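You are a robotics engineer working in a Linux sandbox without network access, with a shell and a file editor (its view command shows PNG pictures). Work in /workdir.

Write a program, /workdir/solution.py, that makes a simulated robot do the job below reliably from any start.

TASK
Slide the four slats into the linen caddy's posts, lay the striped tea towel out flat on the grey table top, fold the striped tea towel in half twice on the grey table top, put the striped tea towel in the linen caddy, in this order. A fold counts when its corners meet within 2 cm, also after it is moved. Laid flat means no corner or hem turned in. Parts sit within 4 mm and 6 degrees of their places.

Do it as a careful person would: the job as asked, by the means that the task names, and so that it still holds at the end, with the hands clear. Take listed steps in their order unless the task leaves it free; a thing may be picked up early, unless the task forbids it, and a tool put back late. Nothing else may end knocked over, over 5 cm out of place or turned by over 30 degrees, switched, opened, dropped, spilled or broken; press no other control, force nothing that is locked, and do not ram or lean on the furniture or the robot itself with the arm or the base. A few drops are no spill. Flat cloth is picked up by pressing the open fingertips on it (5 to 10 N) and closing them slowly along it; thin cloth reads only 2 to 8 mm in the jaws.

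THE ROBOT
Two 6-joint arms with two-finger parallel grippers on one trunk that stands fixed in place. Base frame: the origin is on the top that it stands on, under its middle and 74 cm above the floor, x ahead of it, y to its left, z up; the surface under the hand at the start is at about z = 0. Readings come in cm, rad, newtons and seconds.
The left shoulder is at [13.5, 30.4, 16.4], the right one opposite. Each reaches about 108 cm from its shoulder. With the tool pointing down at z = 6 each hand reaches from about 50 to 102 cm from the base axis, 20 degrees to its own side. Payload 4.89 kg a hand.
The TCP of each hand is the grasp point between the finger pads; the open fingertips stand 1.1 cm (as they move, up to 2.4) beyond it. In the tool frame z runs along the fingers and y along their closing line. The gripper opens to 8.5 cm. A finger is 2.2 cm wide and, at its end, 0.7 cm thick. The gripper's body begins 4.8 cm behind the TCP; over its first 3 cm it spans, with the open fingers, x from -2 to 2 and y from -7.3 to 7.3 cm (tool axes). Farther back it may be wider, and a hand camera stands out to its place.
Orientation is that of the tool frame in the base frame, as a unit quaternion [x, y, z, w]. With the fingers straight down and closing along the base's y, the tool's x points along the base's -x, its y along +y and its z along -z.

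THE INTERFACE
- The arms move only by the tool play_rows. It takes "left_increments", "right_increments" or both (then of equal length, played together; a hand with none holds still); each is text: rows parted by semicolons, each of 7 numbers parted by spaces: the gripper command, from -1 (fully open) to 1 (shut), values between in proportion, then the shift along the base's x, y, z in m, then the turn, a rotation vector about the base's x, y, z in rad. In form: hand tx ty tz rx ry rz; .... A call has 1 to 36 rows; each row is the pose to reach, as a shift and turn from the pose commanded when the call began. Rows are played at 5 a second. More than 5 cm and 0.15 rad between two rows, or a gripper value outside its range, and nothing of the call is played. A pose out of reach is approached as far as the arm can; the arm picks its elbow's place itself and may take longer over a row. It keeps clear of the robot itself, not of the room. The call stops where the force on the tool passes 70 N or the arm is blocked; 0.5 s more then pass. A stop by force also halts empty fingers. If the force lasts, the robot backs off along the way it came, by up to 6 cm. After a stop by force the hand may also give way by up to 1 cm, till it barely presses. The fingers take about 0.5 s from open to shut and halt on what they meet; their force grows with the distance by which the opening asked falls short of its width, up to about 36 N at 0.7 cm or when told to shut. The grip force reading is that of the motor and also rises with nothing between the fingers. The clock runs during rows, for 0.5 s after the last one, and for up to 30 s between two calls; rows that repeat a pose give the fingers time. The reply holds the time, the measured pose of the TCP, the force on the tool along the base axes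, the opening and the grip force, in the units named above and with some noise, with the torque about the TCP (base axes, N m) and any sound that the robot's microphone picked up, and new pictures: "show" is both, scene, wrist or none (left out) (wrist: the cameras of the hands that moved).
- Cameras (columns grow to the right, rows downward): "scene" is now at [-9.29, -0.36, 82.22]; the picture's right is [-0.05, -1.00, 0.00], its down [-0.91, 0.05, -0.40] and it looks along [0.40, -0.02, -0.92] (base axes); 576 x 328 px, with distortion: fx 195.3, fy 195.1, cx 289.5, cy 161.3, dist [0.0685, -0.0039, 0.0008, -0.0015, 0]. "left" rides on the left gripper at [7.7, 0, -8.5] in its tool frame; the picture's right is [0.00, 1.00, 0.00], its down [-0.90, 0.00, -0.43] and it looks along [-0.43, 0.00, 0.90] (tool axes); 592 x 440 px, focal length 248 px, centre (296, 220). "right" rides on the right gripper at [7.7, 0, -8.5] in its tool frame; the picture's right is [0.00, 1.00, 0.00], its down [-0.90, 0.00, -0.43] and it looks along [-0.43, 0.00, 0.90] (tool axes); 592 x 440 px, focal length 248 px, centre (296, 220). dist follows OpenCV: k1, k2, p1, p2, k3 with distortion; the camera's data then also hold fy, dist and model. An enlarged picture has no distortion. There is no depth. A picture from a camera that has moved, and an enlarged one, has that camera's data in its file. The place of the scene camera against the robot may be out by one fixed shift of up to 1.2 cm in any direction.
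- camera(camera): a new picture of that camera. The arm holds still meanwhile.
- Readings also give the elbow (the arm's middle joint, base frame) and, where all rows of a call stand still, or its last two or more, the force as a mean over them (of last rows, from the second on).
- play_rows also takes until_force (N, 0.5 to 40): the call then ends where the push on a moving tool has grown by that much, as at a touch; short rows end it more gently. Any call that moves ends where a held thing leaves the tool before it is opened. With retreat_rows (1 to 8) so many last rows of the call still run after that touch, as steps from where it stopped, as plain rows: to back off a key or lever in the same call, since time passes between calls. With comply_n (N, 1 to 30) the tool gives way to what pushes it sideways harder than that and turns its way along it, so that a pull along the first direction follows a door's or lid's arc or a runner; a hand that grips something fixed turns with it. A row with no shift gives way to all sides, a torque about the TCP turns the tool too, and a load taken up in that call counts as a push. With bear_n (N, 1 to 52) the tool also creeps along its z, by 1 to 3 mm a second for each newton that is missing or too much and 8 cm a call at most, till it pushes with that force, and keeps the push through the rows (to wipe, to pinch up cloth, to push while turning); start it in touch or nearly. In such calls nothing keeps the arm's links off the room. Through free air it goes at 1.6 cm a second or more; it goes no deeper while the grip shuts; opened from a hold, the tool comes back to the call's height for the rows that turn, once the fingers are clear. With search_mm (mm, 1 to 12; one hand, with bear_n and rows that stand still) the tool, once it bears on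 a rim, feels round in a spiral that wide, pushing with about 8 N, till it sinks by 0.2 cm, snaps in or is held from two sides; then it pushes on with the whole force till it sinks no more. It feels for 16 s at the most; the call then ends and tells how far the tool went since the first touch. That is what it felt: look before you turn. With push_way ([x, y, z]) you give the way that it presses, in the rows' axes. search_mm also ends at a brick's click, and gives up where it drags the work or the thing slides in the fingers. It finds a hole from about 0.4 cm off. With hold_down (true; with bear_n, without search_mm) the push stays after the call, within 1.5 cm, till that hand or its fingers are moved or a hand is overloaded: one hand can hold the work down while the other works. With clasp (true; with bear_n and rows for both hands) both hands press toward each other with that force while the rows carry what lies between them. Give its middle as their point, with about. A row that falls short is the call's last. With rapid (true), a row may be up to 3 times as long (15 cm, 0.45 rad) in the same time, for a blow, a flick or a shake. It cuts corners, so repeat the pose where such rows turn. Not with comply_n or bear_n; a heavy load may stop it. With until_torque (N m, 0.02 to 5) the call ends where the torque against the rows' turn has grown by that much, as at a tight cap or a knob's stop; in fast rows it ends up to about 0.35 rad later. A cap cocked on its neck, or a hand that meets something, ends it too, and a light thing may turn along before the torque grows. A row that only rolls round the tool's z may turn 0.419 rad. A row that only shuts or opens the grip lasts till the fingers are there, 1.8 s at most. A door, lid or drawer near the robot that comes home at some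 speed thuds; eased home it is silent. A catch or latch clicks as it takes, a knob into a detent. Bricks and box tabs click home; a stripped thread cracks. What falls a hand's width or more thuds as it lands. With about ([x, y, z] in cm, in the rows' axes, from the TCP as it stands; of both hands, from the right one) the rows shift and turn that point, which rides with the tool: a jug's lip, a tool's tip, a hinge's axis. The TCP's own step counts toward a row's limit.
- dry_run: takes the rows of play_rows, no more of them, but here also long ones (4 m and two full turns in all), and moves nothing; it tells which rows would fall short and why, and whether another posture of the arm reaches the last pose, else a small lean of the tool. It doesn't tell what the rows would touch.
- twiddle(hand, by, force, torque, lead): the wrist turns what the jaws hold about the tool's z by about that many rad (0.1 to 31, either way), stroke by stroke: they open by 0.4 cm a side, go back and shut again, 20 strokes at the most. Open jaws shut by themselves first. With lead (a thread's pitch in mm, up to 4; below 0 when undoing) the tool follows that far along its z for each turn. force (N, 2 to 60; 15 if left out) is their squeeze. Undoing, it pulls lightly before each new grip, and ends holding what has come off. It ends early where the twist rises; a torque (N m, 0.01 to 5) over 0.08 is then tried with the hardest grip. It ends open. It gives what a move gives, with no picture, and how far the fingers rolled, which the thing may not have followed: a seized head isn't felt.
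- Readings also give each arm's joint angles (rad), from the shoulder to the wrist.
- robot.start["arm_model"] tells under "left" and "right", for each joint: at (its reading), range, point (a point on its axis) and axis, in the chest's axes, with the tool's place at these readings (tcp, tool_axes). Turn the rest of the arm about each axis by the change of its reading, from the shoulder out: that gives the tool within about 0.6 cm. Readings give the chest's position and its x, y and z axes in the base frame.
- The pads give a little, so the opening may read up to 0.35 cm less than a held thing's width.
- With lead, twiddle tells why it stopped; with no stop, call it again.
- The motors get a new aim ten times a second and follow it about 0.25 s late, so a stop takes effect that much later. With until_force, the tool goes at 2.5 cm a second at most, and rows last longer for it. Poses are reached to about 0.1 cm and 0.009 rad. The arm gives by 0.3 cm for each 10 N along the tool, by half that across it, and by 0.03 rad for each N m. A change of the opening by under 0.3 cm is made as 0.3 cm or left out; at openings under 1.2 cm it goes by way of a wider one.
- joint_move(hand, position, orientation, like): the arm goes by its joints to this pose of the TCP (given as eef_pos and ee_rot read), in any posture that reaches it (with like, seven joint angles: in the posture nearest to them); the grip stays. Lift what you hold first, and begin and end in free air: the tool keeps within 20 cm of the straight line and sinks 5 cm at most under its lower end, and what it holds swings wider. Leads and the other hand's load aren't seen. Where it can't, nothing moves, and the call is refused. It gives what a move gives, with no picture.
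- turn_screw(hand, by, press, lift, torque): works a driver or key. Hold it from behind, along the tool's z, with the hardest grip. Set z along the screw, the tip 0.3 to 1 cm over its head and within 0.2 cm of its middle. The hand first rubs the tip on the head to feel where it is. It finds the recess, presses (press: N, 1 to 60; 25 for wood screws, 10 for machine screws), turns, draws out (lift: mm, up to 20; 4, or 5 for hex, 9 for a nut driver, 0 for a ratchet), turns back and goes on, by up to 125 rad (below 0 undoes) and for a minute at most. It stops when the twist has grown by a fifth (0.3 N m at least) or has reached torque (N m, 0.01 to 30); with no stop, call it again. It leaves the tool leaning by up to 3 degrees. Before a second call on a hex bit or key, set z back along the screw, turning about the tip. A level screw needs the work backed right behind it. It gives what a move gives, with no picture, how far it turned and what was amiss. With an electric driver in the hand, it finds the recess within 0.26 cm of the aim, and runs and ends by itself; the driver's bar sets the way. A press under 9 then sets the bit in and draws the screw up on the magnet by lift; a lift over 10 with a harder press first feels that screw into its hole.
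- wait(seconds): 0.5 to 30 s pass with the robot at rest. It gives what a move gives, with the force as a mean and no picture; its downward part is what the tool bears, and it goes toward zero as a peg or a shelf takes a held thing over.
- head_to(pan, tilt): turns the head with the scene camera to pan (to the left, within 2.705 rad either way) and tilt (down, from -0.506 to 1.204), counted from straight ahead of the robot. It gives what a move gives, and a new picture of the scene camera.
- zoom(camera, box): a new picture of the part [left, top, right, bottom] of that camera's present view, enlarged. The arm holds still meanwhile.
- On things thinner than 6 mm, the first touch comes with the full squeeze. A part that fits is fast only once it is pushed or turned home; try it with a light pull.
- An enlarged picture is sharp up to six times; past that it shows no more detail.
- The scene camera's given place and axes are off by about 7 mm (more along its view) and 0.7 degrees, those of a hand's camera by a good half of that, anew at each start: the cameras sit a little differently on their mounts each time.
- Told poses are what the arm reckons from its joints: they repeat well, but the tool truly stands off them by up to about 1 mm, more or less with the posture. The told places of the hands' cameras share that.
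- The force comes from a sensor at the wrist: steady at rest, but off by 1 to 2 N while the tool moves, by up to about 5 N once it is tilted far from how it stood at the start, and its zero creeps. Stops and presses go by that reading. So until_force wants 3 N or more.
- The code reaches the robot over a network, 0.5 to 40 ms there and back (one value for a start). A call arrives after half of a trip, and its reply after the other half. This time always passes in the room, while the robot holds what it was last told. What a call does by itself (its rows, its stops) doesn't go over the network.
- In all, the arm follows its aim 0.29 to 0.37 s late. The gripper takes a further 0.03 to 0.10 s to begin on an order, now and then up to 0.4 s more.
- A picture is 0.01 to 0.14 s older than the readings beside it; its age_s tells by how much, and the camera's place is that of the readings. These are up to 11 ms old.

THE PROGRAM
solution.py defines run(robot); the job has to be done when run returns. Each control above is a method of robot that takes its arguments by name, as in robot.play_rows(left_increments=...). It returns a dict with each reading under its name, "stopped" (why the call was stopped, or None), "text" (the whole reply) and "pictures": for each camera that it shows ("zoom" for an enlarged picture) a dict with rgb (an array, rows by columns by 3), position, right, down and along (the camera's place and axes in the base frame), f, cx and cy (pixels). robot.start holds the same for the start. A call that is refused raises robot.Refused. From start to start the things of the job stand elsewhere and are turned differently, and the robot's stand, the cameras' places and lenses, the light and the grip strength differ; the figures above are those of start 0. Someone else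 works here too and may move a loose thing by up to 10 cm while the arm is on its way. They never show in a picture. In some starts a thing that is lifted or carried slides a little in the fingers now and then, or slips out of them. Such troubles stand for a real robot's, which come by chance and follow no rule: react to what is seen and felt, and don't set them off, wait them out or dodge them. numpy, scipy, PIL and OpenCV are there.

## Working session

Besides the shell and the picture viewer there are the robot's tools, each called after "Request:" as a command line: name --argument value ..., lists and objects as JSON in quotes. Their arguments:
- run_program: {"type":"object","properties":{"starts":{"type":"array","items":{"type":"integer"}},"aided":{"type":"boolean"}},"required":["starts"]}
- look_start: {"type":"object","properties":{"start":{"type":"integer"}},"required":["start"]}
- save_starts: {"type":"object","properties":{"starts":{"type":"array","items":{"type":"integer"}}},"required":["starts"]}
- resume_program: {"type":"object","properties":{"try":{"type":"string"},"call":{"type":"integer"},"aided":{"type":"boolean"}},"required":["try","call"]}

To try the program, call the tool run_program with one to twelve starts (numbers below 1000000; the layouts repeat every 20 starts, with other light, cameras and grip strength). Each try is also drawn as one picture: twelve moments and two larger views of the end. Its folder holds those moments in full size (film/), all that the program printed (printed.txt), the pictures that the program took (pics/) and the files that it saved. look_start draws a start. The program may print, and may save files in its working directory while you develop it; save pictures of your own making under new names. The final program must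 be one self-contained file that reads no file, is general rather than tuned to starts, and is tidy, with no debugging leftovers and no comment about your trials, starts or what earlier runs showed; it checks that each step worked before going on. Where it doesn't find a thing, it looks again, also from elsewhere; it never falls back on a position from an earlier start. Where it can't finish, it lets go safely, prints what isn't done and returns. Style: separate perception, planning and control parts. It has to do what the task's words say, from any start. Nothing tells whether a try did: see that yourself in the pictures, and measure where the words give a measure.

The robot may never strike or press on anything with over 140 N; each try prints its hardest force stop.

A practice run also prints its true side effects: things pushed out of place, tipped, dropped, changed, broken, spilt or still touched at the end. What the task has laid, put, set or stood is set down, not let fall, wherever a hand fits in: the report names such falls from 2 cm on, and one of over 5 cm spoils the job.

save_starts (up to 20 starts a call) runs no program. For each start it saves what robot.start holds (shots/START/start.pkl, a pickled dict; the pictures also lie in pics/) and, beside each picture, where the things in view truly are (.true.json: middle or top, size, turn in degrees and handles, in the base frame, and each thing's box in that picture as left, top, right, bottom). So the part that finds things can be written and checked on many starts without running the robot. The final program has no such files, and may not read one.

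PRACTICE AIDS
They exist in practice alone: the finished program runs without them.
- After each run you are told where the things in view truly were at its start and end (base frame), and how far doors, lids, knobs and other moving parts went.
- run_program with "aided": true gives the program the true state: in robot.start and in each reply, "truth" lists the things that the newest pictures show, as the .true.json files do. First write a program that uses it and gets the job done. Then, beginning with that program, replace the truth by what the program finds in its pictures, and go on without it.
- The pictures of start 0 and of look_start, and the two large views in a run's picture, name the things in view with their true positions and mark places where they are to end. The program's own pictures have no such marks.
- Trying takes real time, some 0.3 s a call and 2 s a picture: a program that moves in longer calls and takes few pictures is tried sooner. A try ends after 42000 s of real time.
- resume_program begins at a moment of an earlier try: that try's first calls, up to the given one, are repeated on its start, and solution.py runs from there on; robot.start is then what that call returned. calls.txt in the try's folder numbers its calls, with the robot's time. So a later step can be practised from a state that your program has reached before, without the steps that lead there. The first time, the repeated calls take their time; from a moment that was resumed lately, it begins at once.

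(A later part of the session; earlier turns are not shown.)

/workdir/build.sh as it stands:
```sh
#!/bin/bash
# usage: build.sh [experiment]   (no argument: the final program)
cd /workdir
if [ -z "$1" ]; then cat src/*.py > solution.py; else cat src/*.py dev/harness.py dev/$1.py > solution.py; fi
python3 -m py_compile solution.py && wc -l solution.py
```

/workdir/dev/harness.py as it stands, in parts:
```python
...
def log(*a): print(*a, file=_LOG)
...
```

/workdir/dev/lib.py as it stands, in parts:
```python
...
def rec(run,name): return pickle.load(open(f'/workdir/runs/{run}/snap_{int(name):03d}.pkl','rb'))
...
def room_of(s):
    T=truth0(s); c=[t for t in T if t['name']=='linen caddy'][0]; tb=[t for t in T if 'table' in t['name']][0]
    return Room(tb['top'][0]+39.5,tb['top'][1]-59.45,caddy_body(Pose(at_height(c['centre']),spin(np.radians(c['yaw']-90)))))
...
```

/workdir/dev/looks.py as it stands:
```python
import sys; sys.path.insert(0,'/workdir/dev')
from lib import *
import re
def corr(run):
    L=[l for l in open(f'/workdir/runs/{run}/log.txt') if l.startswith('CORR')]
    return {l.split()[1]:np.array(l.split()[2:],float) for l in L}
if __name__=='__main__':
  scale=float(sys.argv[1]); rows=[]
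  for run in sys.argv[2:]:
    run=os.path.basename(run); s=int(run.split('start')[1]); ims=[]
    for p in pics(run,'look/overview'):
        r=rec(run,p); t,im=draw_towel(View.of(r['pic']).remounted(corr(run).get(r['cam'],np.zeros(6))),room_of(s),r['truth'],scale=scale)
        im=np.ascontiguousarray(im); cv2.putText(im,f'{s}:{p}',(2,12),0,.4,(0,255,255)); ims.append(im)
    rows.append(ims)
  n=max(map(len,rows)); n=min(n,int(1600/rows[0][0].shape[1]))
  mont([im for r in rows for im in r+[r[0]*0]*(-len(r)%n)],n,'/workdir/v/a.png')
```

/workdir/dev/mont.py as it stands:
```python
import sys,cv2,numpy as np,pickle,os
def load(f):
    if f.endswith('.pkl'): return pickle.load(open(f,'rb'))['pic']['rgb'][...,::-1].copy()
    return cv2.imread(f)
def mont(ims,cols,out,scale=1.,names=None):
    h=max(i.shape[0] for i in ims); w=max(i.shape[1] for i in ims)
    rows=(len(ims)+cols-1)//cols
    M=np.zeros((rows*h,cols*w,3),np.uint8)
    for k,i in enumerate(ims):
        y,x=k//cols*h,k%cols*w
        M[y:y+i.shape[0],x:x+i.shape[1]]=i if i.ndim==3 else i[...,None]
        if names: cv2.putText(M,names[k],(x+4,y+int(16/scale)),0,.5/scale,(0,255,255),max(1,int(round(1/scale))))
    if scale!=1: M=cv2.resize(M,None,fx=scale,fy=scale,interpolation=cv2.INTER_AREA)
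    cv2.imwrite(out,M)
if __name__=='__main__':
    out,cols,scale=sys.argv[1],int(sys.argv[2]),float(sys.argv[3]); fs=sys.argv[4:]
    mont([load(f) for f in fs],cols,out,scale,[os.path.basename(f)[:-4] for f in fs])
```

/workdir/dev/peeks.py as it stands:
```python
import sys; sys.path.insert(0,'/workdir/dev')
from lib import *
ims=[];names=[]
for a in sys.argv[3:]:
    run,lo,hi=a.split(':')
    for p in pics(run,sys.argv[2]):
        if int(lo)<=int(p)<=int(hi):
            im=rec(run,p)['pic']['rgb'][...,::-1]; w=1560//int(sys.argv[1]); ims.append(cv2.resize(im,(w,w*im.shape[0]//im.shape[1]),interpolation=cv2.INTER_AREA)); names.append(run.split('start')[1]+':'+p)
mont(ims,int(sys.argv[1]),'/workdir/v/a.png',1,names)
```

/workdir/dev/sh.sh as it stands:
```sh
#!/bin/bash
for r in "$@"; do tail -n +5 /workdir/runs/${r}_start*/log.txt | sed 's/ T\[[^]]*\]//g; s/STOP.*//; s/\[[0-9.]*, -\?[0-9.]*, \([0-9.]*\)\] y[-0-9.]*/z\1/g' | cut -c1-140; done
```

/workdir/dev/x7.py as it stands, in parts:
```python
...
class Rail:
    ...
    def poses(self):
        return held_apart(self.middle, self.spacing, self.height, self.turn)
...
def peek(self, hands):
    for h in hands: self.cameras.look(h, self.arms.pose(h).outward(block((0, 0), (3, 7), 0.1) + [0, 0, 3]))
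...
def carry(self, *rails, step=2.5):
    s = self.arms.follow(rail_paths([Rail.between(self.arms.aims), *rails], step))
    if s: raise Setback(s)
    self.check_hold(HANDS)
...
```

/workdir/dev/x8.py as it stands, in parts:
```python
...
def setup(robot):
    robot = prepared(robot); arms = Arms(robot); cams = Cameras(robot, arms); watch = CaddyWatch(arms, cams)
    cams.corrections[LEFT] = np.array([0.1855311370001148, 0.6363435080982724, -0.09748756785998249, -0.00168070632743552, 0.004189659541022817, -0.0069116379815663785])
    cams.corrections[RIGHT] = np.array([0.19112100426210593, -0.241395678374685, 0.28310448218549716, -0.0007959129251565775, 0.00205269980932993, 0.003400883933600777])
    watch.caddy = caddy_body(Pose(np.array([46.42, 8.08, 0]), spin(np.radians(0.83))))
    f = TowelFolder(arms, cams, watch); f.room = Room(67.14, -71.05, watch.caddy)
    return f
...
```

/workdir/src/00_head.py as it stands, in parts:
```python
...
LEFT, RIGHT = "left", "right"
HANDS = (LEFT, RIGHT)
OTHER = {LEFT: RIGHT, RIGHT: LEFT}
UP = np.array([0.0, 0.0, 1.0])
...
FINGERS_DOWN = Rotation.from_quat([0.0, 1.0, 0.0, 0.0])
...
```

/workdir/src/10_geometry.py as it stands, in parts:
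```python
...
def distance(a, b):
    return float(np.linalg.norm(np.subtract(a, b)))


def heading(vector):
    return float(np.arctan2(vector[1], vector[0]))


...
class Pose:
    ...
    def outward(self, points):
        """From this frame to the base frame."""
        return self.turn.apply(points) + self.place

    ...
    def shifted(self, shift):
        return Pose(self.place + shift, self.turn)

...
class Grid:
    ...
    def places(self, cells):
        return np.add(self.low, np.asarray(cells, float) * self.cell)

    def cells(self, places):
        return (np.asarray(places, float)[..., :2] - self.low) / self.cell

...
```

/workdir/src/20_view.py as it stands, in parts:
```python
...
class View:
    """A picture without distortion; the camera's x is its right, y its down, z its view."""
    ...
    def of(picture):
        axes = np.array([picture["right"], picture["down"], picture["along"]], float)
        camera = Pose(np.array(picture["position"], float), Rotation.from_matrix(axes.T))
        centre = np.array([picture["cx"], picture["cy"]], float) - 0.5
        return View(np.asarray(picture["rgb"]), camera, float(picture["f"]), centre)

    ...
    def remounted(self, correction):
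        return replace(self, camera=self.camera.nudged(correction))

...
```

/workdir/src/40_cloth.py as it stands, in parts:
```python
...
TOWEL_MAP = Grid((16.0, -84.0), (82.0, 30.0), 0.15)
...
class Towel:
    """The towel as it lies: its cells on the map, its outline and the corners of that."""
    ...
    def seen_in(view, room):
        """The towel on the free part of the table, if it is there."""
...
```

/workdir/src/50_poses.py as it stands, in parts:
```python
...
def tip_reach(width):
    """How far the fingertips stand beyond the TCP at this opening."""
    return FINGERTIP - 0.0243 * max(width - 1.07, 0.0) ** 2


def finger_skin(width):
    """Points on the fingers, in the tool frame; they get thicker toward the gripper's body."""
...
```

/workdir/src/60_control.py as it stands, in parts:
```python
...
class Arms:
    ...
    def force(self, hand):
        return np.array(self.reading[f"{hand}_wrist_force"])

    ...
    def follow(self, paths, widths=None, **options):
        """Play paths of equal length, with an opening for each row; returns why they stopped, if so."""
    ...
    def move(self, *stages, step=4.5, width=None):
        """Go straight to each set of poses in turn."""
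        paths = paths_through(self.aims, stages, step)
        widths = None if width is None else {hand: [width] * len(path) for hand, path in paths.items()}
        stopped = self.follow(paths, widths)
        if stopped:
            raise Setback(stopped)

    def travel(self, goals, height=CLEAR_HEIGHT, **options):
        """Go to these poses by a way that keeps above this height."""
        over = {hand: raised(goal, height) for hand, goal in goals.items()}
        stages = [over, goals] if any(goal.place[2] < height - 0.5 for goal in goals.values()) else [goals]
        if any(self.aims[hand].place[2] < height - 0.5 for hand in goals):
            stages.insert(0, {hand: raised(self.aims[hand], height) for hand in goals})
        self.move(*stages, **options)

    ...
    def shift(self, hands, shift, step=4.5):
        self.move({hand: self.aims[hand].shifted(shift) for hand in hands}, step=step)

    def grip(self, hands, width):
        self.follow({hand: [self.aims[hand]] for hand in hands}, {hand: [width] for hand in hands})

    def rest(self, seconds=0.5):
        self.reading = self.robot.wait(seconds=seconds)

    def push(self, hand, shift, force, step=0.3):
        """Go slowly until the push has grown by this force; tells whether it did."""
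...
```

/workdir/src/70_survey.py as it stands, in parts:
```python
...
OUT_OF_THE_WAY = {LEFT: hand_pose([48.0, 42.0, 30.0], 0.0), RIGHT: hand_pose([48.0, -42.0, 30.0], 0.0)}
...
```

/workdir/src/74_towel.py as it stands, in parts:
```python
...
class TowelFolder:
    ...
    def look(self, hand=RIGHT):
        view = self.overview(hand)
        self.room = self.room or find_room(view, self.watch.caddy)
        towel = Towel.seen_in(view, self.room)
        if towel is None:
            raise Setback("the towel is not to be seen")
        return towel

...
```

Request:
resume_program --try "016_start1" --call 122 --aided true

```text
start 1: the program ran to its end; ended at 257 s after 12 calls; force stops 0; side effects: striped tea towel is still touched; picture: runs/028_start1/film.png
truly, at the start (base frame, cm): linen caddy middle [46.4, 8.1, 3.2], turned 91.0 degrees; long green slat middle [46.7, 23.8, 3.3], turned -177.0 degrees; short green slat middle [46.6, 27.2, 3.3], turned -177.0 degrees; short green slat middle [46.4, 30.5, 3.3], turned -177.0 degrees; long green slat middle [46.2, 33.9, 3.3], turned -177.0 degrees; striped tea towel middle [44.3, -27.4, 2.1], its own corners [[32.4, -29.8, 0.1], [35.9, -20.3, 0.1], [41.0, -20.1, 0.1], [53.1, -34.0, 0.1]], 21% lying open; grey table top top [27.0, -11.0, 0.0], turned 90.0 degrees; linen caddy top [46.4, 8.1, 0.8], turned 91.0 degrees; slat rack middle [46.5, 28.9, 1.1], turned 93.0 degrees
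truly, at the end (base frame, cm): linen caddy middle [46.4, 8.1, 3.2], turned 91.0 degrees; long green slat middle [46.7, 23.8, 3.3], turned -177.0 degrees; short green slat middle [46.6, 27.2, 3.3], turned -177.0 degrees; short green slat middle [46.4, 30.5, 3.3], turned -177.0 degrees; long green slat middle [46.2, 33.9, 3.3], turned -177.0 degrees; striped tea towel middle [49.0, -23.6, 4.2], its own corners [[56.8, -24.8, 3.7], [57.1, -22.1, 3.5], [57.7, -9.3, 0.5], [56.1, -39.2, 0.1]], 38% lying open; grey table top top [27.0, -11.0, 0.0], turned 90.0 degrees; linen caddy top [46.4, 8.1, 0.8], turned 91.0 degrees
```

Request:
resume_program --try "016_start1" --call 122 --aided true

```text
start 1: the program ran to its end; ended at 259 s after 12 calls; force stops 0; side effects: striped tea towel is still touched; picture: runs/029_start1/film.png
truly, at the start (base frame, cm): linen caddy middle [46.4, 8.1, 3.2], turned 91.0 degrees; long green slat middle [46.7, 23.8, 3.3], turned -177.0 degrees; short green slat middle [46.6, 27.2, 3.3], turned -177.0 degrees; short green slat middle [46.4, 30.5, 3.3], turned -177.0 degrees; long green slat middle [46.2, 33.9, 3.3], turned -177.0 degrees; striped tea towel middle [44.3, -27.4, 2.1], its own corners [[32.4, -29.8, 0.1], [35.9, -20.3, 0.1], [41.0, -20.1, 0.1], [53.1, -34.0, 0.1]], 21% lying open; grey table top top [27.0, -11.0, 0.0], turned 90.0 degrees; linen caddy top [46.4, 8.1, 0.8], turned 91.0 degrees; slat rack middle [46.5, 28.9, 1.1], turned 93.0 degrees
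truly, at the end (base frame, cm): linen caddy middle [46.4, 8.1, 3.2], turned 91.0 degrees; long green slat middle [46.7, 23.8, 3.3], turned -177.0 degrees; short green slat middle [46.6, 27.2, 3.3], turned -177.0 degrees; short green slat middle [46.4, 30.5, 3.3], turned -177.0 degrees; long green slat middle [46.2, 33.9, 3.3], turned -177.0 degrees; striped tea towel middle [45.8, -23.1, 12.2], its own corners [[57.7, -25.9, 6.1], [56.5, -21.7, 5.1], [54.9, -21.8, 3.5], [56.6, -22.6, 5.5]], 7% lying open; grey table top top [27.0, -11.0, 0.0], turned 90.0 degrees; linen caddy top [46.4, 8.1, 0.8], turned 91.0 degrees
```

```bash
cd /workdir; dev/sh.sh 025 026 027 028 029 | grep -v "travel\|push\|shift"
```

```text
{'press': 0.3, 'aside': 2.2, 'w': 3.6, 'step': 0.55, 'off': 0.0}
#8 t=252.9 go | l z2.69 F[-0.4, 1.2, 4.0] op0.24 | r z2.63 F[-1.1, 1.7, 10.6] op0.8 
#9 PIC left go/peek/look ([[57.4, -37.2, 2.1], [57.5, -10.0, 1.3], [56.7, -9.0, 0.4], [56.4, -39.0, 0.1]], 0.47, 3.2)
#11 t=257.0 go/rest | l z19.95 F[0.0, 0.2, -0.7] op0.24 | r z19.81 F[0.0, 0.4, -1.0] op0.2 
#12 PIC left go/peek/look ([[57.8, -25.3, 4.1], [56.7, -23.2, 3.3], [48.6, -14.8, 0.4], [46.0, -31.6, 0.1]], 0.18, 18.9)
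{'press': 0.3, 'aside': 2.2, 'w': 3.6, 'step': 0.55, 'off': 0.45}
#8 t=252.2 go | l z2.73 F[-1.3, 0.6, 6.0] op0.27 | r z2.68 F[2.3, 0.8, 1.9] op0.56 
#9 PIC left go/peek/look ([[57.4, -36.6, 2.2], [57.3, -9.8, 1.3], [57.0, -9.7, 0.4], [57.0, -37.9, 0.1]], 0.45, 4.3)
#11 t=256.3 go/rest | l z19.98 F[-1.9, 0.1, -0.6] op0.27 | r z19.84 F[1.3, 0.8, -0.9] op0.56 
#12 PIC left go/peek/look ([[58.6, -25.6, 5.5], [56.8, -20.9, 5.2], [55.9, -21.1, 4.8], [57.0, -21.4, 4.1]], 0.13, 19.0)
{'press': 0.3, 'aside': 2.2, 'w': 5.0, 'step': 0.55, 'off': 0.0}
#8 t=247.7 go | l z2.71 F[-1.3, 0.5, 3.6] op0.27 | r z2.66 F[1.9, 1.3, 1.6] op0.15 
#9 PIC left go/peek/look ([[57.1, -36.9, 2.5], [57.4, -10.2, 1.3], [57.1, -10.1, 0.4], [56.8, -37.9, 0.1]], 0.45, 2.5)
#11 t=251.8 go/rest | l z19.99 F[-0.6, -0.2, -1.0] op0.27 | r z19.9 F[0.5, 0.8, -0.7] op0.15 
#12 PIC left go/peek/look ([[58.0, -27.1, 4.8], [56.5, -22.5, 4.4], [55.7, -22.9, 3.5], [57.1, -24.0, 4.2]], 0.12, 19.2)
{'press': 0.3, 'aside': 2.2, 'w': 3.6, 'step': 0.55, 'off': -0.45}
#8 t=252.7 go | l z2.71 F[-0.2, 0.6, 3.5] op0.24 | r z2.53 F[-11.8, -1.8, 39.3] op0.0 
#9 PIC left go/peek/look ([[57.3, -37.6, 1.9], [58.5, -10.7, 1.3], [57.7, -9.4, 0.5], [56.1, -39.3, 0.1]], 0.49, 1.9)
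#11 t=256.8 go/rest | l z19.97 F[-0.4, -0.1, -0.7] op0.24 | r z19.84 F[0.6, 0.4, 0.0] op0.0 
#12 PIC left go/peek/look ([[56.8, -24.8, 3.7], [57.1, -22.1, 3.5], [57.7, -9.3, 0.5], [56.1, -39.2, 0.1]], 0.38, 19.0)
{'press': 0.3, 'aside': 2.2, 'w': 7.2, 'step': 0.55, 'off': 0.3}
#8 t=255.0 go | l z2.87 F[-1.3, -0.4, 7.6] op0.59 | r z2.63 F[-2.7, 0.3, 22.5] op0.32 
#9 PIC left go/peek/look ([[56.9, -35.3, 2.4], [56.9, -11.1, 1.3], [56.5, -10.9, 0.3], [56.5, -36.4, 0.1]], 0.41, 3.5)
#11 t=259.1 go/rest | l z20.0 F[-1.7, 0.4, -1.1] op0.36 | r z19.89 F[1.7, 0.4, -0.4] op0.32 
#12 PIC left go/peek/look ([[57.7, -25.9, 6.1], [56.5, -21.6, 5.1], [54.9, -21.8, 3.5], [56.6, -22.6, 5.5]], 0.07, 20.5)
```

```bash
cd /workdir && sed '/^P = dict/,$d' dev/x6.py > dev/x8.py && cat >> dev/x8.py <<'E'
def go(robot):
    f = setup(robot); arms = f.arms
    for hand, x, ys in ((RIGHT, 47.0, [-45, *np.arange(-27, -21, 0.3)]), (RIGHT, 36.0, [-45]), (LEFT, 63.0, [-15]), (LEFT, 47.0, [-24, -23.4, -22.8])):
        arms.travel({OTHER[hand]: OUT_OF_THE_WAY[OTHER[hand]]})
        for i, y in enumerate(ys):
            turn = Rotation.from_rotvec([0.15, 0, 0]) * FINGERS_DOWN
            tips = turn.apply(finger_skin(5.0)); low = tips[np.argmin(tips[:, 2])] * [0, 1, 1]
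            pose = Pose(np.array([x, y, 0.8]) - low, turn)
            if i < 2: arms.travel({hand: pose}, width=5.0)
            else: arms.move({hand: arms.aims[hand].shifted(0.8 * UP)}, {hand: pose})
            arms.follow({hand: [pose.shifted(-d * UP) for d in (0.25, 0.5, 0.7, 0.85, 1.0, 1.0, 1.0, 1.0, 1.0)]})
            log('PROBE', hand, '%.1f' % y, (arms.pose(hand).outward(turn.inv().apply(low))), arms.force(hand))
E
./build.sh x8
```

```text
1792 solution.py
```

Request:
resume_program --try "016_start1" --call 122 --aided true

```text
start 1: the program ran to its end; ended at 349 s after 60 calls; force stops 0; side effects: striped tea towel is still touched; picture: runs/030_start1/film.png
truly, at the start (base frame, cm): linen caddy middle [46.4, 8.1, 3.2], turned 91.0 degrees; long green slat middle [46.7, 23.8, 3.3], turned -177.0 degrees; short green slat middle [46.6, 27.2, 3.3], turned -177.0 degrees; short green slat middle [46.4, 30.5, 3.3], turned -177.0 degrees; long green slat middle [46.2, 33.9, 3.3], turned -177.0 degrees; striped tea towel middle [44.3, -27.4, 2.1], its own corners [[32.4, -29.8, 0.1], [35.9, -20.3, 0.1], [41.0, -20.1, 0.1], [53.1, -34.0, 0.1]], 21% lying open; grey table top top [27.0, -11.0, 0.0], turned 90.0 degrees; linen caddy top [46.4, 8.1, 0.8], turned 91.0 degrees; slat rack middle [46.5, 28.9, 1.1], turned 93.0 degrees
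truly, at the end (base frame, cm): linen caddy middle [46.4, 8.1, 3.2], turned 91.0 degrees; long green slat middle [46.7, 23.8, 3.3], turned -177.0 degrees; short green slat middle [46.6, 27.2, 3.3], turned -177.0 degrees; short green slat middle [46.4, 30.5, 3.3], turned -177.0 degrees; long green slat middle [46.2, 33.9, 3.3], turned -177.0 degrees; striped tea towel middle [46.0, -23.3, 0.2], its own corners [[56.4, -38.6, 2.5], [57.4, -8.4, 1.3], [57.1, -8.4, 0.4], [56.2, -39.6, 0.1]], 52% lying open; grey table top top [27.0, -11.0, 0.0], turned 90.0 degrees; linen caddy top [46.4, 8.1, 0.8], turned 91.0 degrees
```

```bash
cd /workdir; grep PROBE runs/030_start1/log.txt
```

```text
PROBE right -45.0 [ 47.02 -45.07  -0.03] [-0.6  0.5  4.7]
PROBE right -27.0 [ 47.02 -27.08   0.08] [-1.3 -0.7  8. ]
PROBE right -26.7 [ 47.05 -26.76   0.13] [-0.9 -0.5  7.5]
PROBE right -26.4 [ 47.02 -26.48   0.12] [-0.9 -0.1  7.9]
PROBE right -26.1 [ 47.07 -26.18   0.13] [ 0.4 -0.9  7.3]
PROBE right -25.8 [ 47.05 -25.88   0.11] [ 0.2 -0.8  7.8]
PROBE right -25.5 [ 47.07 -25.58   0.12] [-1.  -1.2  7.1]
PROBE right -25.2 [ 47.03 -25.29   0.11] [-1.2 -0.4  7.6]
PROBE right -24.9 [ 47.02 -25.     0.14] [-1.1 -0.4  7.1]
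PROBE right -24.6 [ 47.03 -24.69   0.08] [-1.3 -0.5  7.9]
PROBE right -24.3 [ 47.04 -24.35   0.1 ] [ 1.2 -1.   8. ]
PROBE right -24.0 [ 47.   -24.07   0.1 ] [-1.6 -0.7  8.1]
PROBE right -23.7 [ 46.99 -23.76   0.11] [-1.  -0.8  8.4]
PROBE right -23.4 [ 47.03 -23.46   0.1 ] [-1.5 -1.2  9.3]
PROBE right -23.1 [ 47.   -23.12   0.13] [-1.6 -0.4  8.4]
PROBE right -22.8 [ 47.01 -22.87   0.11] [-0.6 -0.4  7.8]
PROBE right -22.5 [ 47.01 -22.56   0.12] [-0.8 -0.4  7.1]
PROBE right -22.2 [ 47.03 -22.28   0.12] [-1.1 -0.8  7. ]
PROBE right -21.9 [ 47.06 -21.95   0.12] [-0.7 -0.4  7.7]
PROBE right -21.6 [ 47.03 -21.69   0.12] [-1.6 -0.4  7.9]
PROBE right -21.3 [ 47.02 -21.35   0.12] [-1.2 -0.2  8.5]
PROBE right -45.0 [ 36.05 -45.06  -0.03] [-1.8 -0.5  4.6]
PROBE left -15.0 [ 63.04 -15.01  -0.04] [-1.9  0.7  2.4]
PROBE left -24.0 [ 47.06 -24.14   0.13] [-1.5 -0.7  4.6]
PROBE left -23.4 [ 47.08 -23.43   0.14] [ 0.4 -0.6  5.6]
PROBE left -22.8 [ 47.08 -22.87   0.11] [-0.6 -0.6  5.3]
```

```bash
cd /workdir && cat > dev/t11.py <<'E'
import sys; sys.path.insert(0,'/workdir/dev')
from lib import *
from looks import corr
for run,p,src in (('016_start1',30,'015_start1'),('016_start1',7,'015_start1'),('015_start12',93,None),('015_start7',90,None),('015_start2',80,None)):
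    r=rec(run,p); s=int(run.split('start')[1]); v=View.of(r['pic']).remounted(corr(src or run)[r['cam']])
    t=Towel.seen_in(v,room_of(s)); print(run,[x['own_corners'] for x in r['truth'] if 'own_corners' in x], [x['centre'] for x in r['truth'] if 'own_corners' in x])
    rows=np.flatnonzero(t.cells.any(axis=1))
    for i in rows[10:-5:18]:
        c=np.flatnonzero(t.cells[i]); st=np.flatnonzero(t.stripes[i]&t.cells[i]); y=lambda k: TOWEL_MAP.places([i,k])[1]
        m=(c[0]+c[-1])/2
        print('x %.1f  %.2f %.2f mid %.2f len %.2f'%(TOWEL_MAP.places([i,0])[0],y(c[0]),y(c[-1]),y(m),y(c[-1])-y(c[0])), 'stripes %.2f len %.2f'%(y((st[0]+st[-1])/2),y(st[-1])-y(st[0])) if len(st) and p==30 else '')
E
python3 dev/t11.py
```

```text
016_start1 [[[56.4, -38.6, 2.5], [57.4, -8.4, 1.3], [57.1, -8.4, 0.4], [56.2, -39.6, 0.1]]] [[46.0, -23.3, 0.2]]
x 35.5  -38.70 -6.75 mid -22.73 len 31.95 stripes -22.65 len 26.70
x 38.2  -38.85 -6.90 mid -22.88 len 31.95 stripes -22.95 len 26.40
x 40.9  -39.00 -7.20 mid -23.10 len 31.80 stripes -23.18 len 26.25
x 43.6  -39.30 -7.35 mid -23.33 len 31.95 stripes -23.33 len 26.25
x 46.3  -39.60 -7.50 mid -23.55 len 32.10 stripes -23.55 len 26.40
x 49.0  -39.90 -7.50 mid -23.70 len 32.40 stripes -23.78 len 26.85
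x 51.7  -40.05 -7.65 mid -23.85 len 32.40 stripes -23.85 len 27.00
x 54.4  -39.75 -7.95 mid -23.85 len 31.80 stripes -23.93 len 26.85
x 57.1  -39.30 -7.80 mid -23.55 len 31.50 stripes -23.93 len 26.55
016_start1 [[[30.5, -52.8, 1.6], [60.6, -53.3, 1.2], [60.6, -7.5, 0.1], [30.2, -8.7, 1.9]]] [[45.7, -30.0, 0.1]]
x 30.7  -53.25 -8.25 mid -30.75 len 45.00 
x 33.4  -53.10 -7.80 mid -30.45 len 45.30 
x 36.1  -52.65 -7.80 mid -30.23 len 44.85 
x 38.8  -52.35 -7.35 mid -29.85 len 45.00 
x 41.5  -52.20 -7.05 mid -29.62 len 45.15 
x 44.2  -52.35 -7.05 mid -29.70 len 45.30 
x 46.9  -52.50 -7.20 mid -29.85 len 45.30 
x 49.6  -52.65 -7.50 mid -30.08 len 45.15 
x 52.3  -52.65 -7.50 mid -30.08 len 45.15 
x 55.0  -52.80 -7.35 mid -30.08 len 45.45 
x 57.7  -53.25 -7.35 mid -30.30 len 45.90 
x 60.4  -53.70 -7.50 mid -30.60 len 46.20 
015_start12 [[[30.6, -53.4, 1.5], [60.4, -53.7, 1.7], [60.6, -7.9, 0.1], [30.2, -9.3, 2.0]]] [[45.6, -30.5, 0.2]]
x 30.9  -53.85 -8.85 mid -31.35 len 45.00 
x 33.5  -53.55 -8.25 mid -30.90 len 45.30 
x 36.2  -53.10 -8.10 mid -30.60 len 45.00 
x 39.0  -52.80 -7.80 mid -30.30 len 45.00 
x 41.6  -52.65 -7.50 mid -30.08 len 45.15 
x 44.3  -52.80 -7.35 mid -30.08 len 45.45 
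x 47.0  -53.10 -7.65 mid -30.38 len 45.45 
x 49.8  -53.25 -7.80 mid -30.52 len 45.45 
x 52.4  -53.25 -7.80 mid -30.52 len 45.45 
x 55.1  -53.40 -7.65 mid -30.52 len 45.75 
x 57.9  -53.70 -7.65 mid -30.68 len 46.05 
x 60.5  -54.15 -7.80 mid -30.98 len 46.35 
015_start7 [[[30.3, -53.6, 1.5], [60.5, -54.0, 1.3], [60.4, -8.1, 0.1], [30.1, -9.3, 1.9]]] [[45.5, -30.7, 0.1]]
x 30.4  -53.85 -8.85 mid -31.35 len 45.00 
x 33.1  -53.70 -8.55 mid -31.12 len 45.15 
x 35.8  -53.25 -8.25 mid -30.75 len 45.00 
x 38.5  -52.80 -7.95 mid -30.38 len 44.85 
x 41.2  -52.80 -7.50 mid -30.15 len 45.30 
x 43.9  -52.95 -7.50 mid -30.23 len 45.45 
x 46.6  -53.25 -7.80 mid -30.52 len 45.45 
x 49.3  -53.25 -7.95 mid -30.60 len 45.30 
x 52.0  -53.25 -7.95 mid -30.60 len 45.30 
x 54.7  -53.40 -7.95 mid -30.68 len 45.45 
x 57.4  -53.70 -7.80 mid -30.75 len 45.90 
x 60.1  -54.15 -7.95 mid -31.05 len 46.20 
015_start2 [[[60.2, -54.8, 0.1], [30.4, -53.8, 0.1], [31.8, -7.9, 0.1], [62.6, -9.5, 0.2]]] [[46.0, -31.0, 0.1]]
x 31.4  -54.15 -9.90 mid -32.02 len 44.25 
x 34.1  -53.40 -7.50 mid -30.45 len 45.90 
x 36.8  -53.40 -7.65 mid -30.52 len 45.75 
x 39.5  -53.40 -7.80 mid -30.60 len 45.60 
x 42.2  -53.55 -7.95 mid -30.75 len 45.60 
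x 45.0  -53.55 -7.65 mid -30.60 len 45.90 
x 47.6  -53.55 -7.50 mid -30.52 len 46.05 
x 50.4  -53.55 -7.65 mid -30.60 len 45.90 
x 53.0  -54.00 -8.10 mid -31.05 len 45.90 
x 55.8  -54.60 -8.55 mid -31.58 len 46.05 
x 58.4  -55.05 -8.85 mid -31.95 len 46.20 
x 61.1  -50.70 -9.45 mid -30.08 len 41.25 
```

```bash
cd /workdir && sed '/^P = dict/,$d' dev/x6.py > dev/x7.py && cat >> dev/x7.py <<'E'
P = dict(press=0.3, w=4.6, step=0.55, off=0.0, stop=1.3, rise=0.0)
N = int(os.path.basename(os.getcwd())[:3])
P.update({31: dict(stop=0.0), 32: dict(), 33: dict(off=0.3), 34: dict(off=-0.3)}[N])
def go(robot):
    f = setup(robot); arms = f.arms; log(P)
    near, far = np.array([36.5, -22.78 + P['off']]), np.array([55.1, -23.88 + P['off']])
    rail = Rail((near + far) / 2, distance(near, far), 0.0, heading(far - near) - np.pi / 2); poses = rail.poses(); width = P['w']
    arms.travel({hand: pose.shifted(1.5 * UP) for hand, pose in poses.items()}, width=width)
    for hand in poses: arms.push(hand, -2.8 * UP, 4.0)
    widths = np.linspace(width, P['stop'], int((width - P['stop']) / P['step']) + 1)
    depths = P['press'] - 0.02 * (np.arange(len(widths)) % 2) + tip_reach(width) - [tip_reach(w) for w in widths]
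    base = dict(arms.aims)
    arms.follow({h: [base[h].shifted(-d * UP) for d in depths] for h in HANDS}, {h: widths for h in HANDS})
    peek(f, [LEFT])
    if P['stop']:
        arms.shift(HANDS, (P['press'] + P['rise']) * UP); arms.grip(HANDS, 0.0); peek(f, [LEFT])
    carry(f, replace(rail, height=17.5), step=2.0); arms.rest(); peek(f, [LEFT])
    out = Rail(np.array([70.0, -20.0]), rail.spacing, 17.5)
    carry(f, replace(out, middle=np.array([50.0, -20])), out); arms.rest()
    carry(f, replace(out, middle=out.middle - [2.0, 0], height=7), replace(out, middle=np.array([46.0, -20]), height=0.5), step=2.0)
    peek(f, HANDS); arms.grip(HANDS, 2.0); arms.shift(HANDS, 3 * UP, step=1.5); peek(f, HANDS); f.look()
E
./build.sh x7
```

```text
1801 solution.py
```

Request:
resume_program --try "016_start1" --call 122 --aided true

```text
start 1: the program ran to its end; ended at 277 s after 24 calls; force stops 0; side effects: none; picture: runs/031_start1/film.png
truly, at the start (base frame, cm): linen caddy middle [46.4, 8.1, 3.2], turned 91.0 degrees; long green slat middle [46.7, 23.8, 3.3], turned -177.0 degrees; short green slat middle [46.6, 27.2, 3.3], turned -177.0 degrees; short green slat middle [46.4, 30.5, 3.3], turned -177.0 degrees; long green slat middle [46.2, 33.9, 3.3], turned -177.0 degrees; striped tea towel middle [44.3, -27.4, 2.1], its own corners [[32.4, -29.8, 0.1], [35.9, -20.3, 0.1], [41.0, -20.1, 0.1], [53.1, -34.0, 0.1]], 21% lying open; grey table top top [27.0, -11.0, 0.0], turned 90.0 degrees; linen caddy top [46.4, 8.1, 0.8], turned 91.0 degrees; slat rack middle [46.5, 28.9, 1.1], turned 93.0 degrees
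truly, at the end (base frame, cm): linen caddy middle [46.4, 8.1, 3.2], turned 91.0 degrees; long green slat middle [46.7, 23.8, 3.3], turned -177.0 degrees; short green slat middle [46.6, 27.2, 3.3], turned -177.0 degrees; short green slat middle [46.4, 30.5, 3.3], turned -177.0 degrees; long green slat middle [46.2, 33.9, 3.3], turned -177.0 degrees; striped tea towel middle [52.5, -19.5, 0.9], its own corners [[59.8, -7.8, 2.1], [56.8, -8.2, 0.1], [58.4, -9.2, 0.1], [61.0, -8.4, 0.1]], 26% lying open; grey table top top [27.0, -11.0, 0.0], turned 90.0 degrees; linen caddy top [46.4, 8.1, 0.8], turned 91.0 degrees; slat rack middle [46.5, 28.9, 1.1], turned 93.0 degrees
```

Request:
resume_program --try "016_start1" --call 122 --aided true

```text
start 1: the program ran to its end; ended at 280 s after 27 calls; force stops 0; side effects: none; picture: runs/032_start1/film.png
truly, at the start (base frame, cm): linen caddy middle [46.4, 8.1, 3.2], turned 91.0 degrees; long green slat middle [46.7, 23.8, 3.3], turned -177.0 degrees; short green slat middle [46.6, 27.2, 3.3], turned -177.0 degrees; short green slat middle [46.4, 30.5, 3.3], turned -177.0 degrees; long green slat middle [46.2, 33.9, 3.3], turned -177.0 degrees; striped tea towel middle [44.3, -27.4, 2.1], its own corners [[32.4, -29.8, 0.1], [35.9, -20.3, 0.1], [41.0, -20.1, 0.1], [53.1, -34.0, 0.1]], 21% lying open; grey table top top [27.0, -11.0, 0.0], turned 90.0 degrees; linen caddy top [46.4, 8.1, 0.8], turned 91.0 degrees; slat rack middle [46.5, 28.9, 1.1], turned 93.0 degrees
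truly, at the end (base frame, cm): linen caddy middle [46.4, 8.1, 3.2], turned 91.0 degrees; long green slat middle [46.7, 23.8, 3.3], turned -177.0 degrees; short green slat middle [46.6, 27.2, 3.3], turned -177.0 degrees; short green slat middle [46.4, 30.5, 3.3], turned -177.0 degrees; long green slat middle [46.2, 33.9, 3.3], turned -177.0 degrees; striped tea towel middle [53.1, -19.7, 0.6], its own corners [[59.5, -8.3, 2.4], [59.9, -8.9, 0.1], [60.8, -10.3, 0.1], [60.9, -8.2, 0.1]], 26% lying open; grey table top top [27.0, -11.0, 0.0], turned 90.0 degrees; linen caddy top [46.4, 8.1, 0.8], turned 91.0 degrees; slat rack middle [46.5, 28.9, 1.1], turned 93.0 degrees
```

Request:
resume_program --try "016_start1" --call 122 --aided true

```text
start 1: the program ran to its end; ended at 277 s after 27 calls; force stops 0; side effects: none; picture: runs/033_start1/film.png
truly, at the start (base frame, cm): linen caddy middle [46.4, 8.1, 3.2], turned 91.0 degrees; long green slat middle [46.7, 23.8, 3.3], turned -177.0 degrees; short green slat middle [46.6, 27.2, 3.3], turned -177.0 degrees; short green slat middle [46.4, 30.5, 3.3], turned -177.0 degrees; long green slat middle [46.2, 33.9, 3.3], turned -177.0 degrees; striped tea towel middle [44.3, -27.4, 2.1], its own corners [[32.4, -29.8, 0.1], [35.9, -20.3, 0.1], [41.0, -20.1, 0.1], [53.1, -34.0, 0.1]], 21% lying open; grey table top top [27.0, -11.0, 0.0], turned 90.0 degrees; linen caddy top [46.4, 8.1, 0.8], turned 91.0 degrees; slat rack middle [46.5, 28.9, 1.1], turned 93.0 degrees
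truly, at the end (base frame, cm): linen caddy middle [46.4, 8.1, 3.2], turned 91.0 degrees; long green slat middle [46.7, 23.8, 3.3], turned -177.0 degrees; short green slat middle [46.6, 27.2, 3.3], turned -177.0 degrees; short green slat middle [46.4, 30.5, 3.3], turned -177.0 degrees; long green slat middle [46.2, 33.9, 3.3], turned -177.0 degrees; striped tea towel middle [52.5, -19.9, 0.5], its own corners [[59.0, -7.9, 2.2], [59.3, -9.5, 0.1], [59.6, -10.0, 0.2], [60.3, -8.6, 0.1]], 27% lying open; grey table top top [27.0, -11.0, 0.0], turned 90.0 degrees; linen caddy top [46.4, 8.1, 0.8], turned 91.0 degrees; slat rack middle [46.5, 28.9, 1.1], turned 93.0 degrees
```

Request:
resume_program --try "016_start1" --call 122 --aided true

```text
start 1: the program ran to its end; ended at 280 s after 27 calls; force stops 0; side effects: none; picture: runs/034_start1/film.png
truly, at the start (base frame, cm): linen caddy middle [46.4, 8.1, 3.2], turned 91.0 degrees; long green slat middle [46.7, 23.8, 3.3], turned -177.0 degrees; short green slat middle [46.6, 27.2, 3.3], turned -177.0 degrees; short green slat middle [46.4, 30.5, 3.3], turned -177.0 degrees; long green slat middle [46.2, 33.9, 3.3], turned -177.0 degrees; striped tea towel middle [44.3, -27.4, 2.1], its own corners [[32.4, -29.8, 0.1], [35.9, -20.3, 0.1], [41.0, -20.1, 0.1], [53.1, -34.0, 0.1]], 21% lying open; grey table top top [27.0, -11.0, 0.0], turned 90.0 degrees; linen caddy top [46.4, 8.1, 0.8], turned 91.0 degrees; slat rack middle [46.5, 28.9, 1.1], turned 93.0 degrees
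truly, at the end (base frame, cm): linen caddy middle [46.4, 8.1, 3.2], turned 91.0 degrees; long green slat middle [46.7, 23.8, 3.3], turned -177.0 degrees; short green slat middle [46.6, 27.2, 3.3], turned -177.0 degrees; short green slat middle [46.4, 30.5, 3.3], turned -177.0 degrees; long green slat middle [46.2, 33.9, 3.3], turned -177.0 degrees; striped tea towel middle [55.2, -24.6, 0.8], its own corners [[59.4, -7.6, 1.4], [60.2, -9.3, 0.1], [53.3, -27.1, 0.1], [65.4, -29.4, 0.1]], 33% lying open; grey table top top [27.0, -11.0, 0.0], turned 90.0 degrees; linen caddy top [46.4, 8.1, 0.8], turned 91.0 degrees; slat rack middle [46.5, 28.9, 1.1], turned 93.0 degrees
```

```bash
cd /workdir; dev/sh.sh 031 032 033 034 | grep -v "travel\|push\|shift\|carry\|rest\|PIC right go/peek"; python3 dev/peeks.py 5 '' 031_start1:15:100 032_start1:18:100 033_start1:18:100 034_start1:18:100
```

```text
{'press': 0.3, 'w': 4.6, 'step': 0.55, 'off': 0.0, 'stop': 0.0, 'rise': 0.0}
#8 t=250.8 go | l z2.7 F[-0.6, 0.3, 3.9] op0.27 | r z2.6 F[0.2, 0.9, 17.4] op0.2 
#9 PIC left go/peek/look ([[57.3, -36.9, 2.2], [57.5, -10.3, 1.2], [57.2, -9.9, 0.4], [57.0, -38.2, 0.1]], 0.43, 4.0)
#12 PIC left go/peek/look ([[57.9, -26.6, 5.6], [57.0, -21.5, 4.9], [56.0, -21.8, 4.6], [56.4, -23.3, 4.2]], 0.11, 19.5)
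#16 PIC left go/peek/look ([[59.1, -7.8, 2.1], [56.2, -8.1, 0.1], [57.8, -9.1, 0.1], [60.3, -8.4, 0.1]], 0.25, 3.8)
#18 t=270.2 go/grip | l z3.04 F[-0.2, -0.2, 1.4] op1.96 | r z2.92 F[-0.1, 1.1, 0.0] op2.01 
#20 PIC left go/peek/look ([[59.8, -7.8, 2.1], [56.8, -8.2, 0.1], [58.4, -9.2, 0.1], [61.0, -8.4, 0.1]], 0.26, 4.3)
#24 PIC right go/look/overview/look ([[59.8, -7.8, 2.1], [56.8, -8.2, 0.1], [58.4, -9.2, 0.1], [61.0, -8.4, 0.1]], 0.26, 4.3)
TOWEL  area 0.28 size [16.47 22.9  14.68 21.69] uneven 1.6 oblong [[44.4, -9.6], [60.7, -7.0], [61.1, -29.9], [46.5, -31.2]] [([61.0, -29.8]
{'press': 0.3, 'w': 4.6, 'step': 0.55, 'off': 0.0, 'stop': 1.3, 'rise': 0.0}
#8 t=247.2 go | l z2.72 F[-0.2, 0.9, 3.1] op1.16 | r z2.61 F[-12.2, 0.1, 51.1] op1.21 
#9 PIC left go/peek/look ([[57.3, -37.1, 2.5], [58.0, -10.3, 1.3], [57.8, -10.1, 0.4], [56.9, -38.2, 0.1]], 0.46, 2.8)
#11 t=253.8 go/grip | l z2.84 F[-1.2, 0.7, -0.1] op0.36 | r z2.71 F[1.1, 0.3, 0.4] op0.2 
#12 PIC left go/peek/look ([[57.4, -36.9, 2.2], [57.5, -10.1, 1.3], [57.2, -9.9, 0.4], [56.9, -38.3, 0.1]], 0.44, 3.5)
#15 PIC left go/peek/look ([[57.7, -27.1, 5.2], [56.8, -21.4, 4.5], [55.8, -21.7, 4.1], [56.9, -24.1, 4.1]], 0.12, 19.4)
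#19 PIC left go/peek/look ([[59.2, -8.2, 2.4], [59.5, -8.7, 0.1], [60.3, -10.2, 0.1], [60.4, -8.1, 0.1]], 0.25, 2.8)
#21 t=273.2 go/grip | l z3.01 F[-0.2, 0.2, 0.2] op2.01 | r z2.91 F[0.2, 0.6, -0.2] op2.01 
#23 PIC left go/peek/look ([[59.6, -8.3, 2.4], [59.9, -8.9, 0.1], [60.8, -10.3, 0.1], [60.9, -8.2, 0.1]], 0.26, 4.1)
#27 PIC right go/look/overview/look ([[59.5, -8.3, 2.4], [59.9, -8.9, 0.1], [60.8, -10.3, 0.1], [60.9, -8.2, 0.1]], 0.26, 4.1)
TOWEL  area 0.28 size [15.69 24.54 14.22 22.35] uneven 1.1 oblong [[45.0, -9.0], [60.6, -7.3], [60.7, -31.8], [46.5, -31.3]] [([60.6, -31.7]
{'press': 0.3, 'w': 4.6, 'step': 0.55, 'off': 0.3, 'stop': 1.3, 'rise': 0.0}
#8 t=247.2 go | l z2.74 F[-0.7, 0.4, 3.4] op1.21 | r z2.6 F[-13.0, 0.3, 52.5] op1.21 
#9 PIC left go/peek/look ([[57.1, -37.0, 2.4], [57.8, -10.1, 1.3], [57.5, -9.9, 0.4], [56.7, -38.2, 0.1]], 0.46, 2.6)
#11 t=249.6 go/grip | l z2.84 F[-1.1, 0.3, 0.3] op0.48 | r z2.73 F[1.2, 0.5, 0.4] op0.2 
#12 PIC left go/peek/look ([[57.2, -36.7, 2.2], [57.8, -11.8, 1.4], [57.3, -10.1, 0.5], [56.9, -37.8, 0.1]], 0.43, 4.5)
#15 PIC left go/peek/look ([[57.3, -25.9, 4.5], [56.5, -22.2, 4.6], [55.7, -22.7, 3.5], [56.4, -22.5, 3.4]], 0.09, 19.4)
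#19 PIC left go/peek/look ([[59.4, -7.9, 2.1], [59.5, -9.6, 0.1], [59.8, -10.1, 0.2], [60.5, -8.7, 0.1]], 0.25, 5.1)
#21 t=270.6 go/grip | l z3.68 F[0.0, 0.1, -0.1] op1.96 | r z2.94 F[0.3, 0.4, 1.1] op2.01 
#23 PIC left go/peek/look ([[59.0, -7.9, 2.2], [59.3, -9.5, 0.1], [59.6, -10.0, 0.2], [60.3, -8.6, 0.1]], 0.27, 3.0)
#27 PIC right go/look/overview/look ([[59.0, -7.9, 2.2], [59.3, -9.5, 0.1], [59.6, -10.0, 0.2], [60.3, -8.6, 0.1]], 0.27, 3.0)
TOWEL  area 0.28 size [15.32 25.51 12.98 22.43] uneven 1.9 oblong [[44.6, -8.2], [59.8, -6.9], [59.2, -32.4], [46.3, -30.6]] [([59.0, -32.3]
{'press': 0.3, 'w': 4.6, 'step': 0.55, 'off': -0.3, 'stop': 1.3, 'rise': 0.0}
#8 t=247.2 go | l z2.7 F[-1.6, 0.6, 4.8] op1.16 | r z2.69 F[1.2, 1.0, 1.6] op1.16 
#9 PIC left go/peek/look ([[57.4, -37.2, 2.0], [57.7, -10.3, 1.3], [57.1, -9.0, 0.4], [56.3, -39.2, 0.1]], 0.47, 2.7)
#11 t=253.8 go/grip | l z2.81 F[-0.3, 0.3, -0.1] op0.27 | r z2.69 F[0.1, 0.7, 0.8] op0.41 
#12 PIC left go/peek/look ([[57.2, -37.4, 1.9], [57.3, -10.3, 1.3], [56.6, -9.0, 0.4], [56.1, -39.3, 0.1]], 0.46, 4.4)
#15 PIC left go/peek/look ([[57.4, -25.3, 4.1], [56.6, -23.1, 3.4], [45.3, -14.1, 0.4], [44.6, -33.4, 0.1]], 0.19, 19.1)
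#19 PIC left go/peek/look ([[59.4, -7.6, 1.5], [60.2, -9.3, 0.1], [53.3, -27.1, 0.1], [65.4, -29.4, 0.1]], 0.32, 5.1)
#21 t=273.2 go/grip | l z3.0 F[0.1, 0.3, 0.0] op2.01 | r z2.93 F[0.2, 0.4, 0.1] op2.01 
#23 PIC left go/peek/look ([[59.4, -7.6, 1.4], [60.2, -9.3, 0.1], [53.3, -27.1, 0.1], [65.4, -29.4, 0.1]], 0.33, 4.7)
#27 PIC right go/look/overview/look ([[59.4, -7.6, 1.4], [60.2, -9.3, 0.1], [53.3, -27.1, 0.1], [65.4, -29.4, 0.1]], 0.33, 4.7)
TOWEL  area 0.35 size [15.4  30.32 16.24 22.73] uneven 3.8 oblong [[44.7, -9.3], [59.9, -7.0], [62.2, -37.3], [46.8, -31.9]] [([59.9, -7.1],
```

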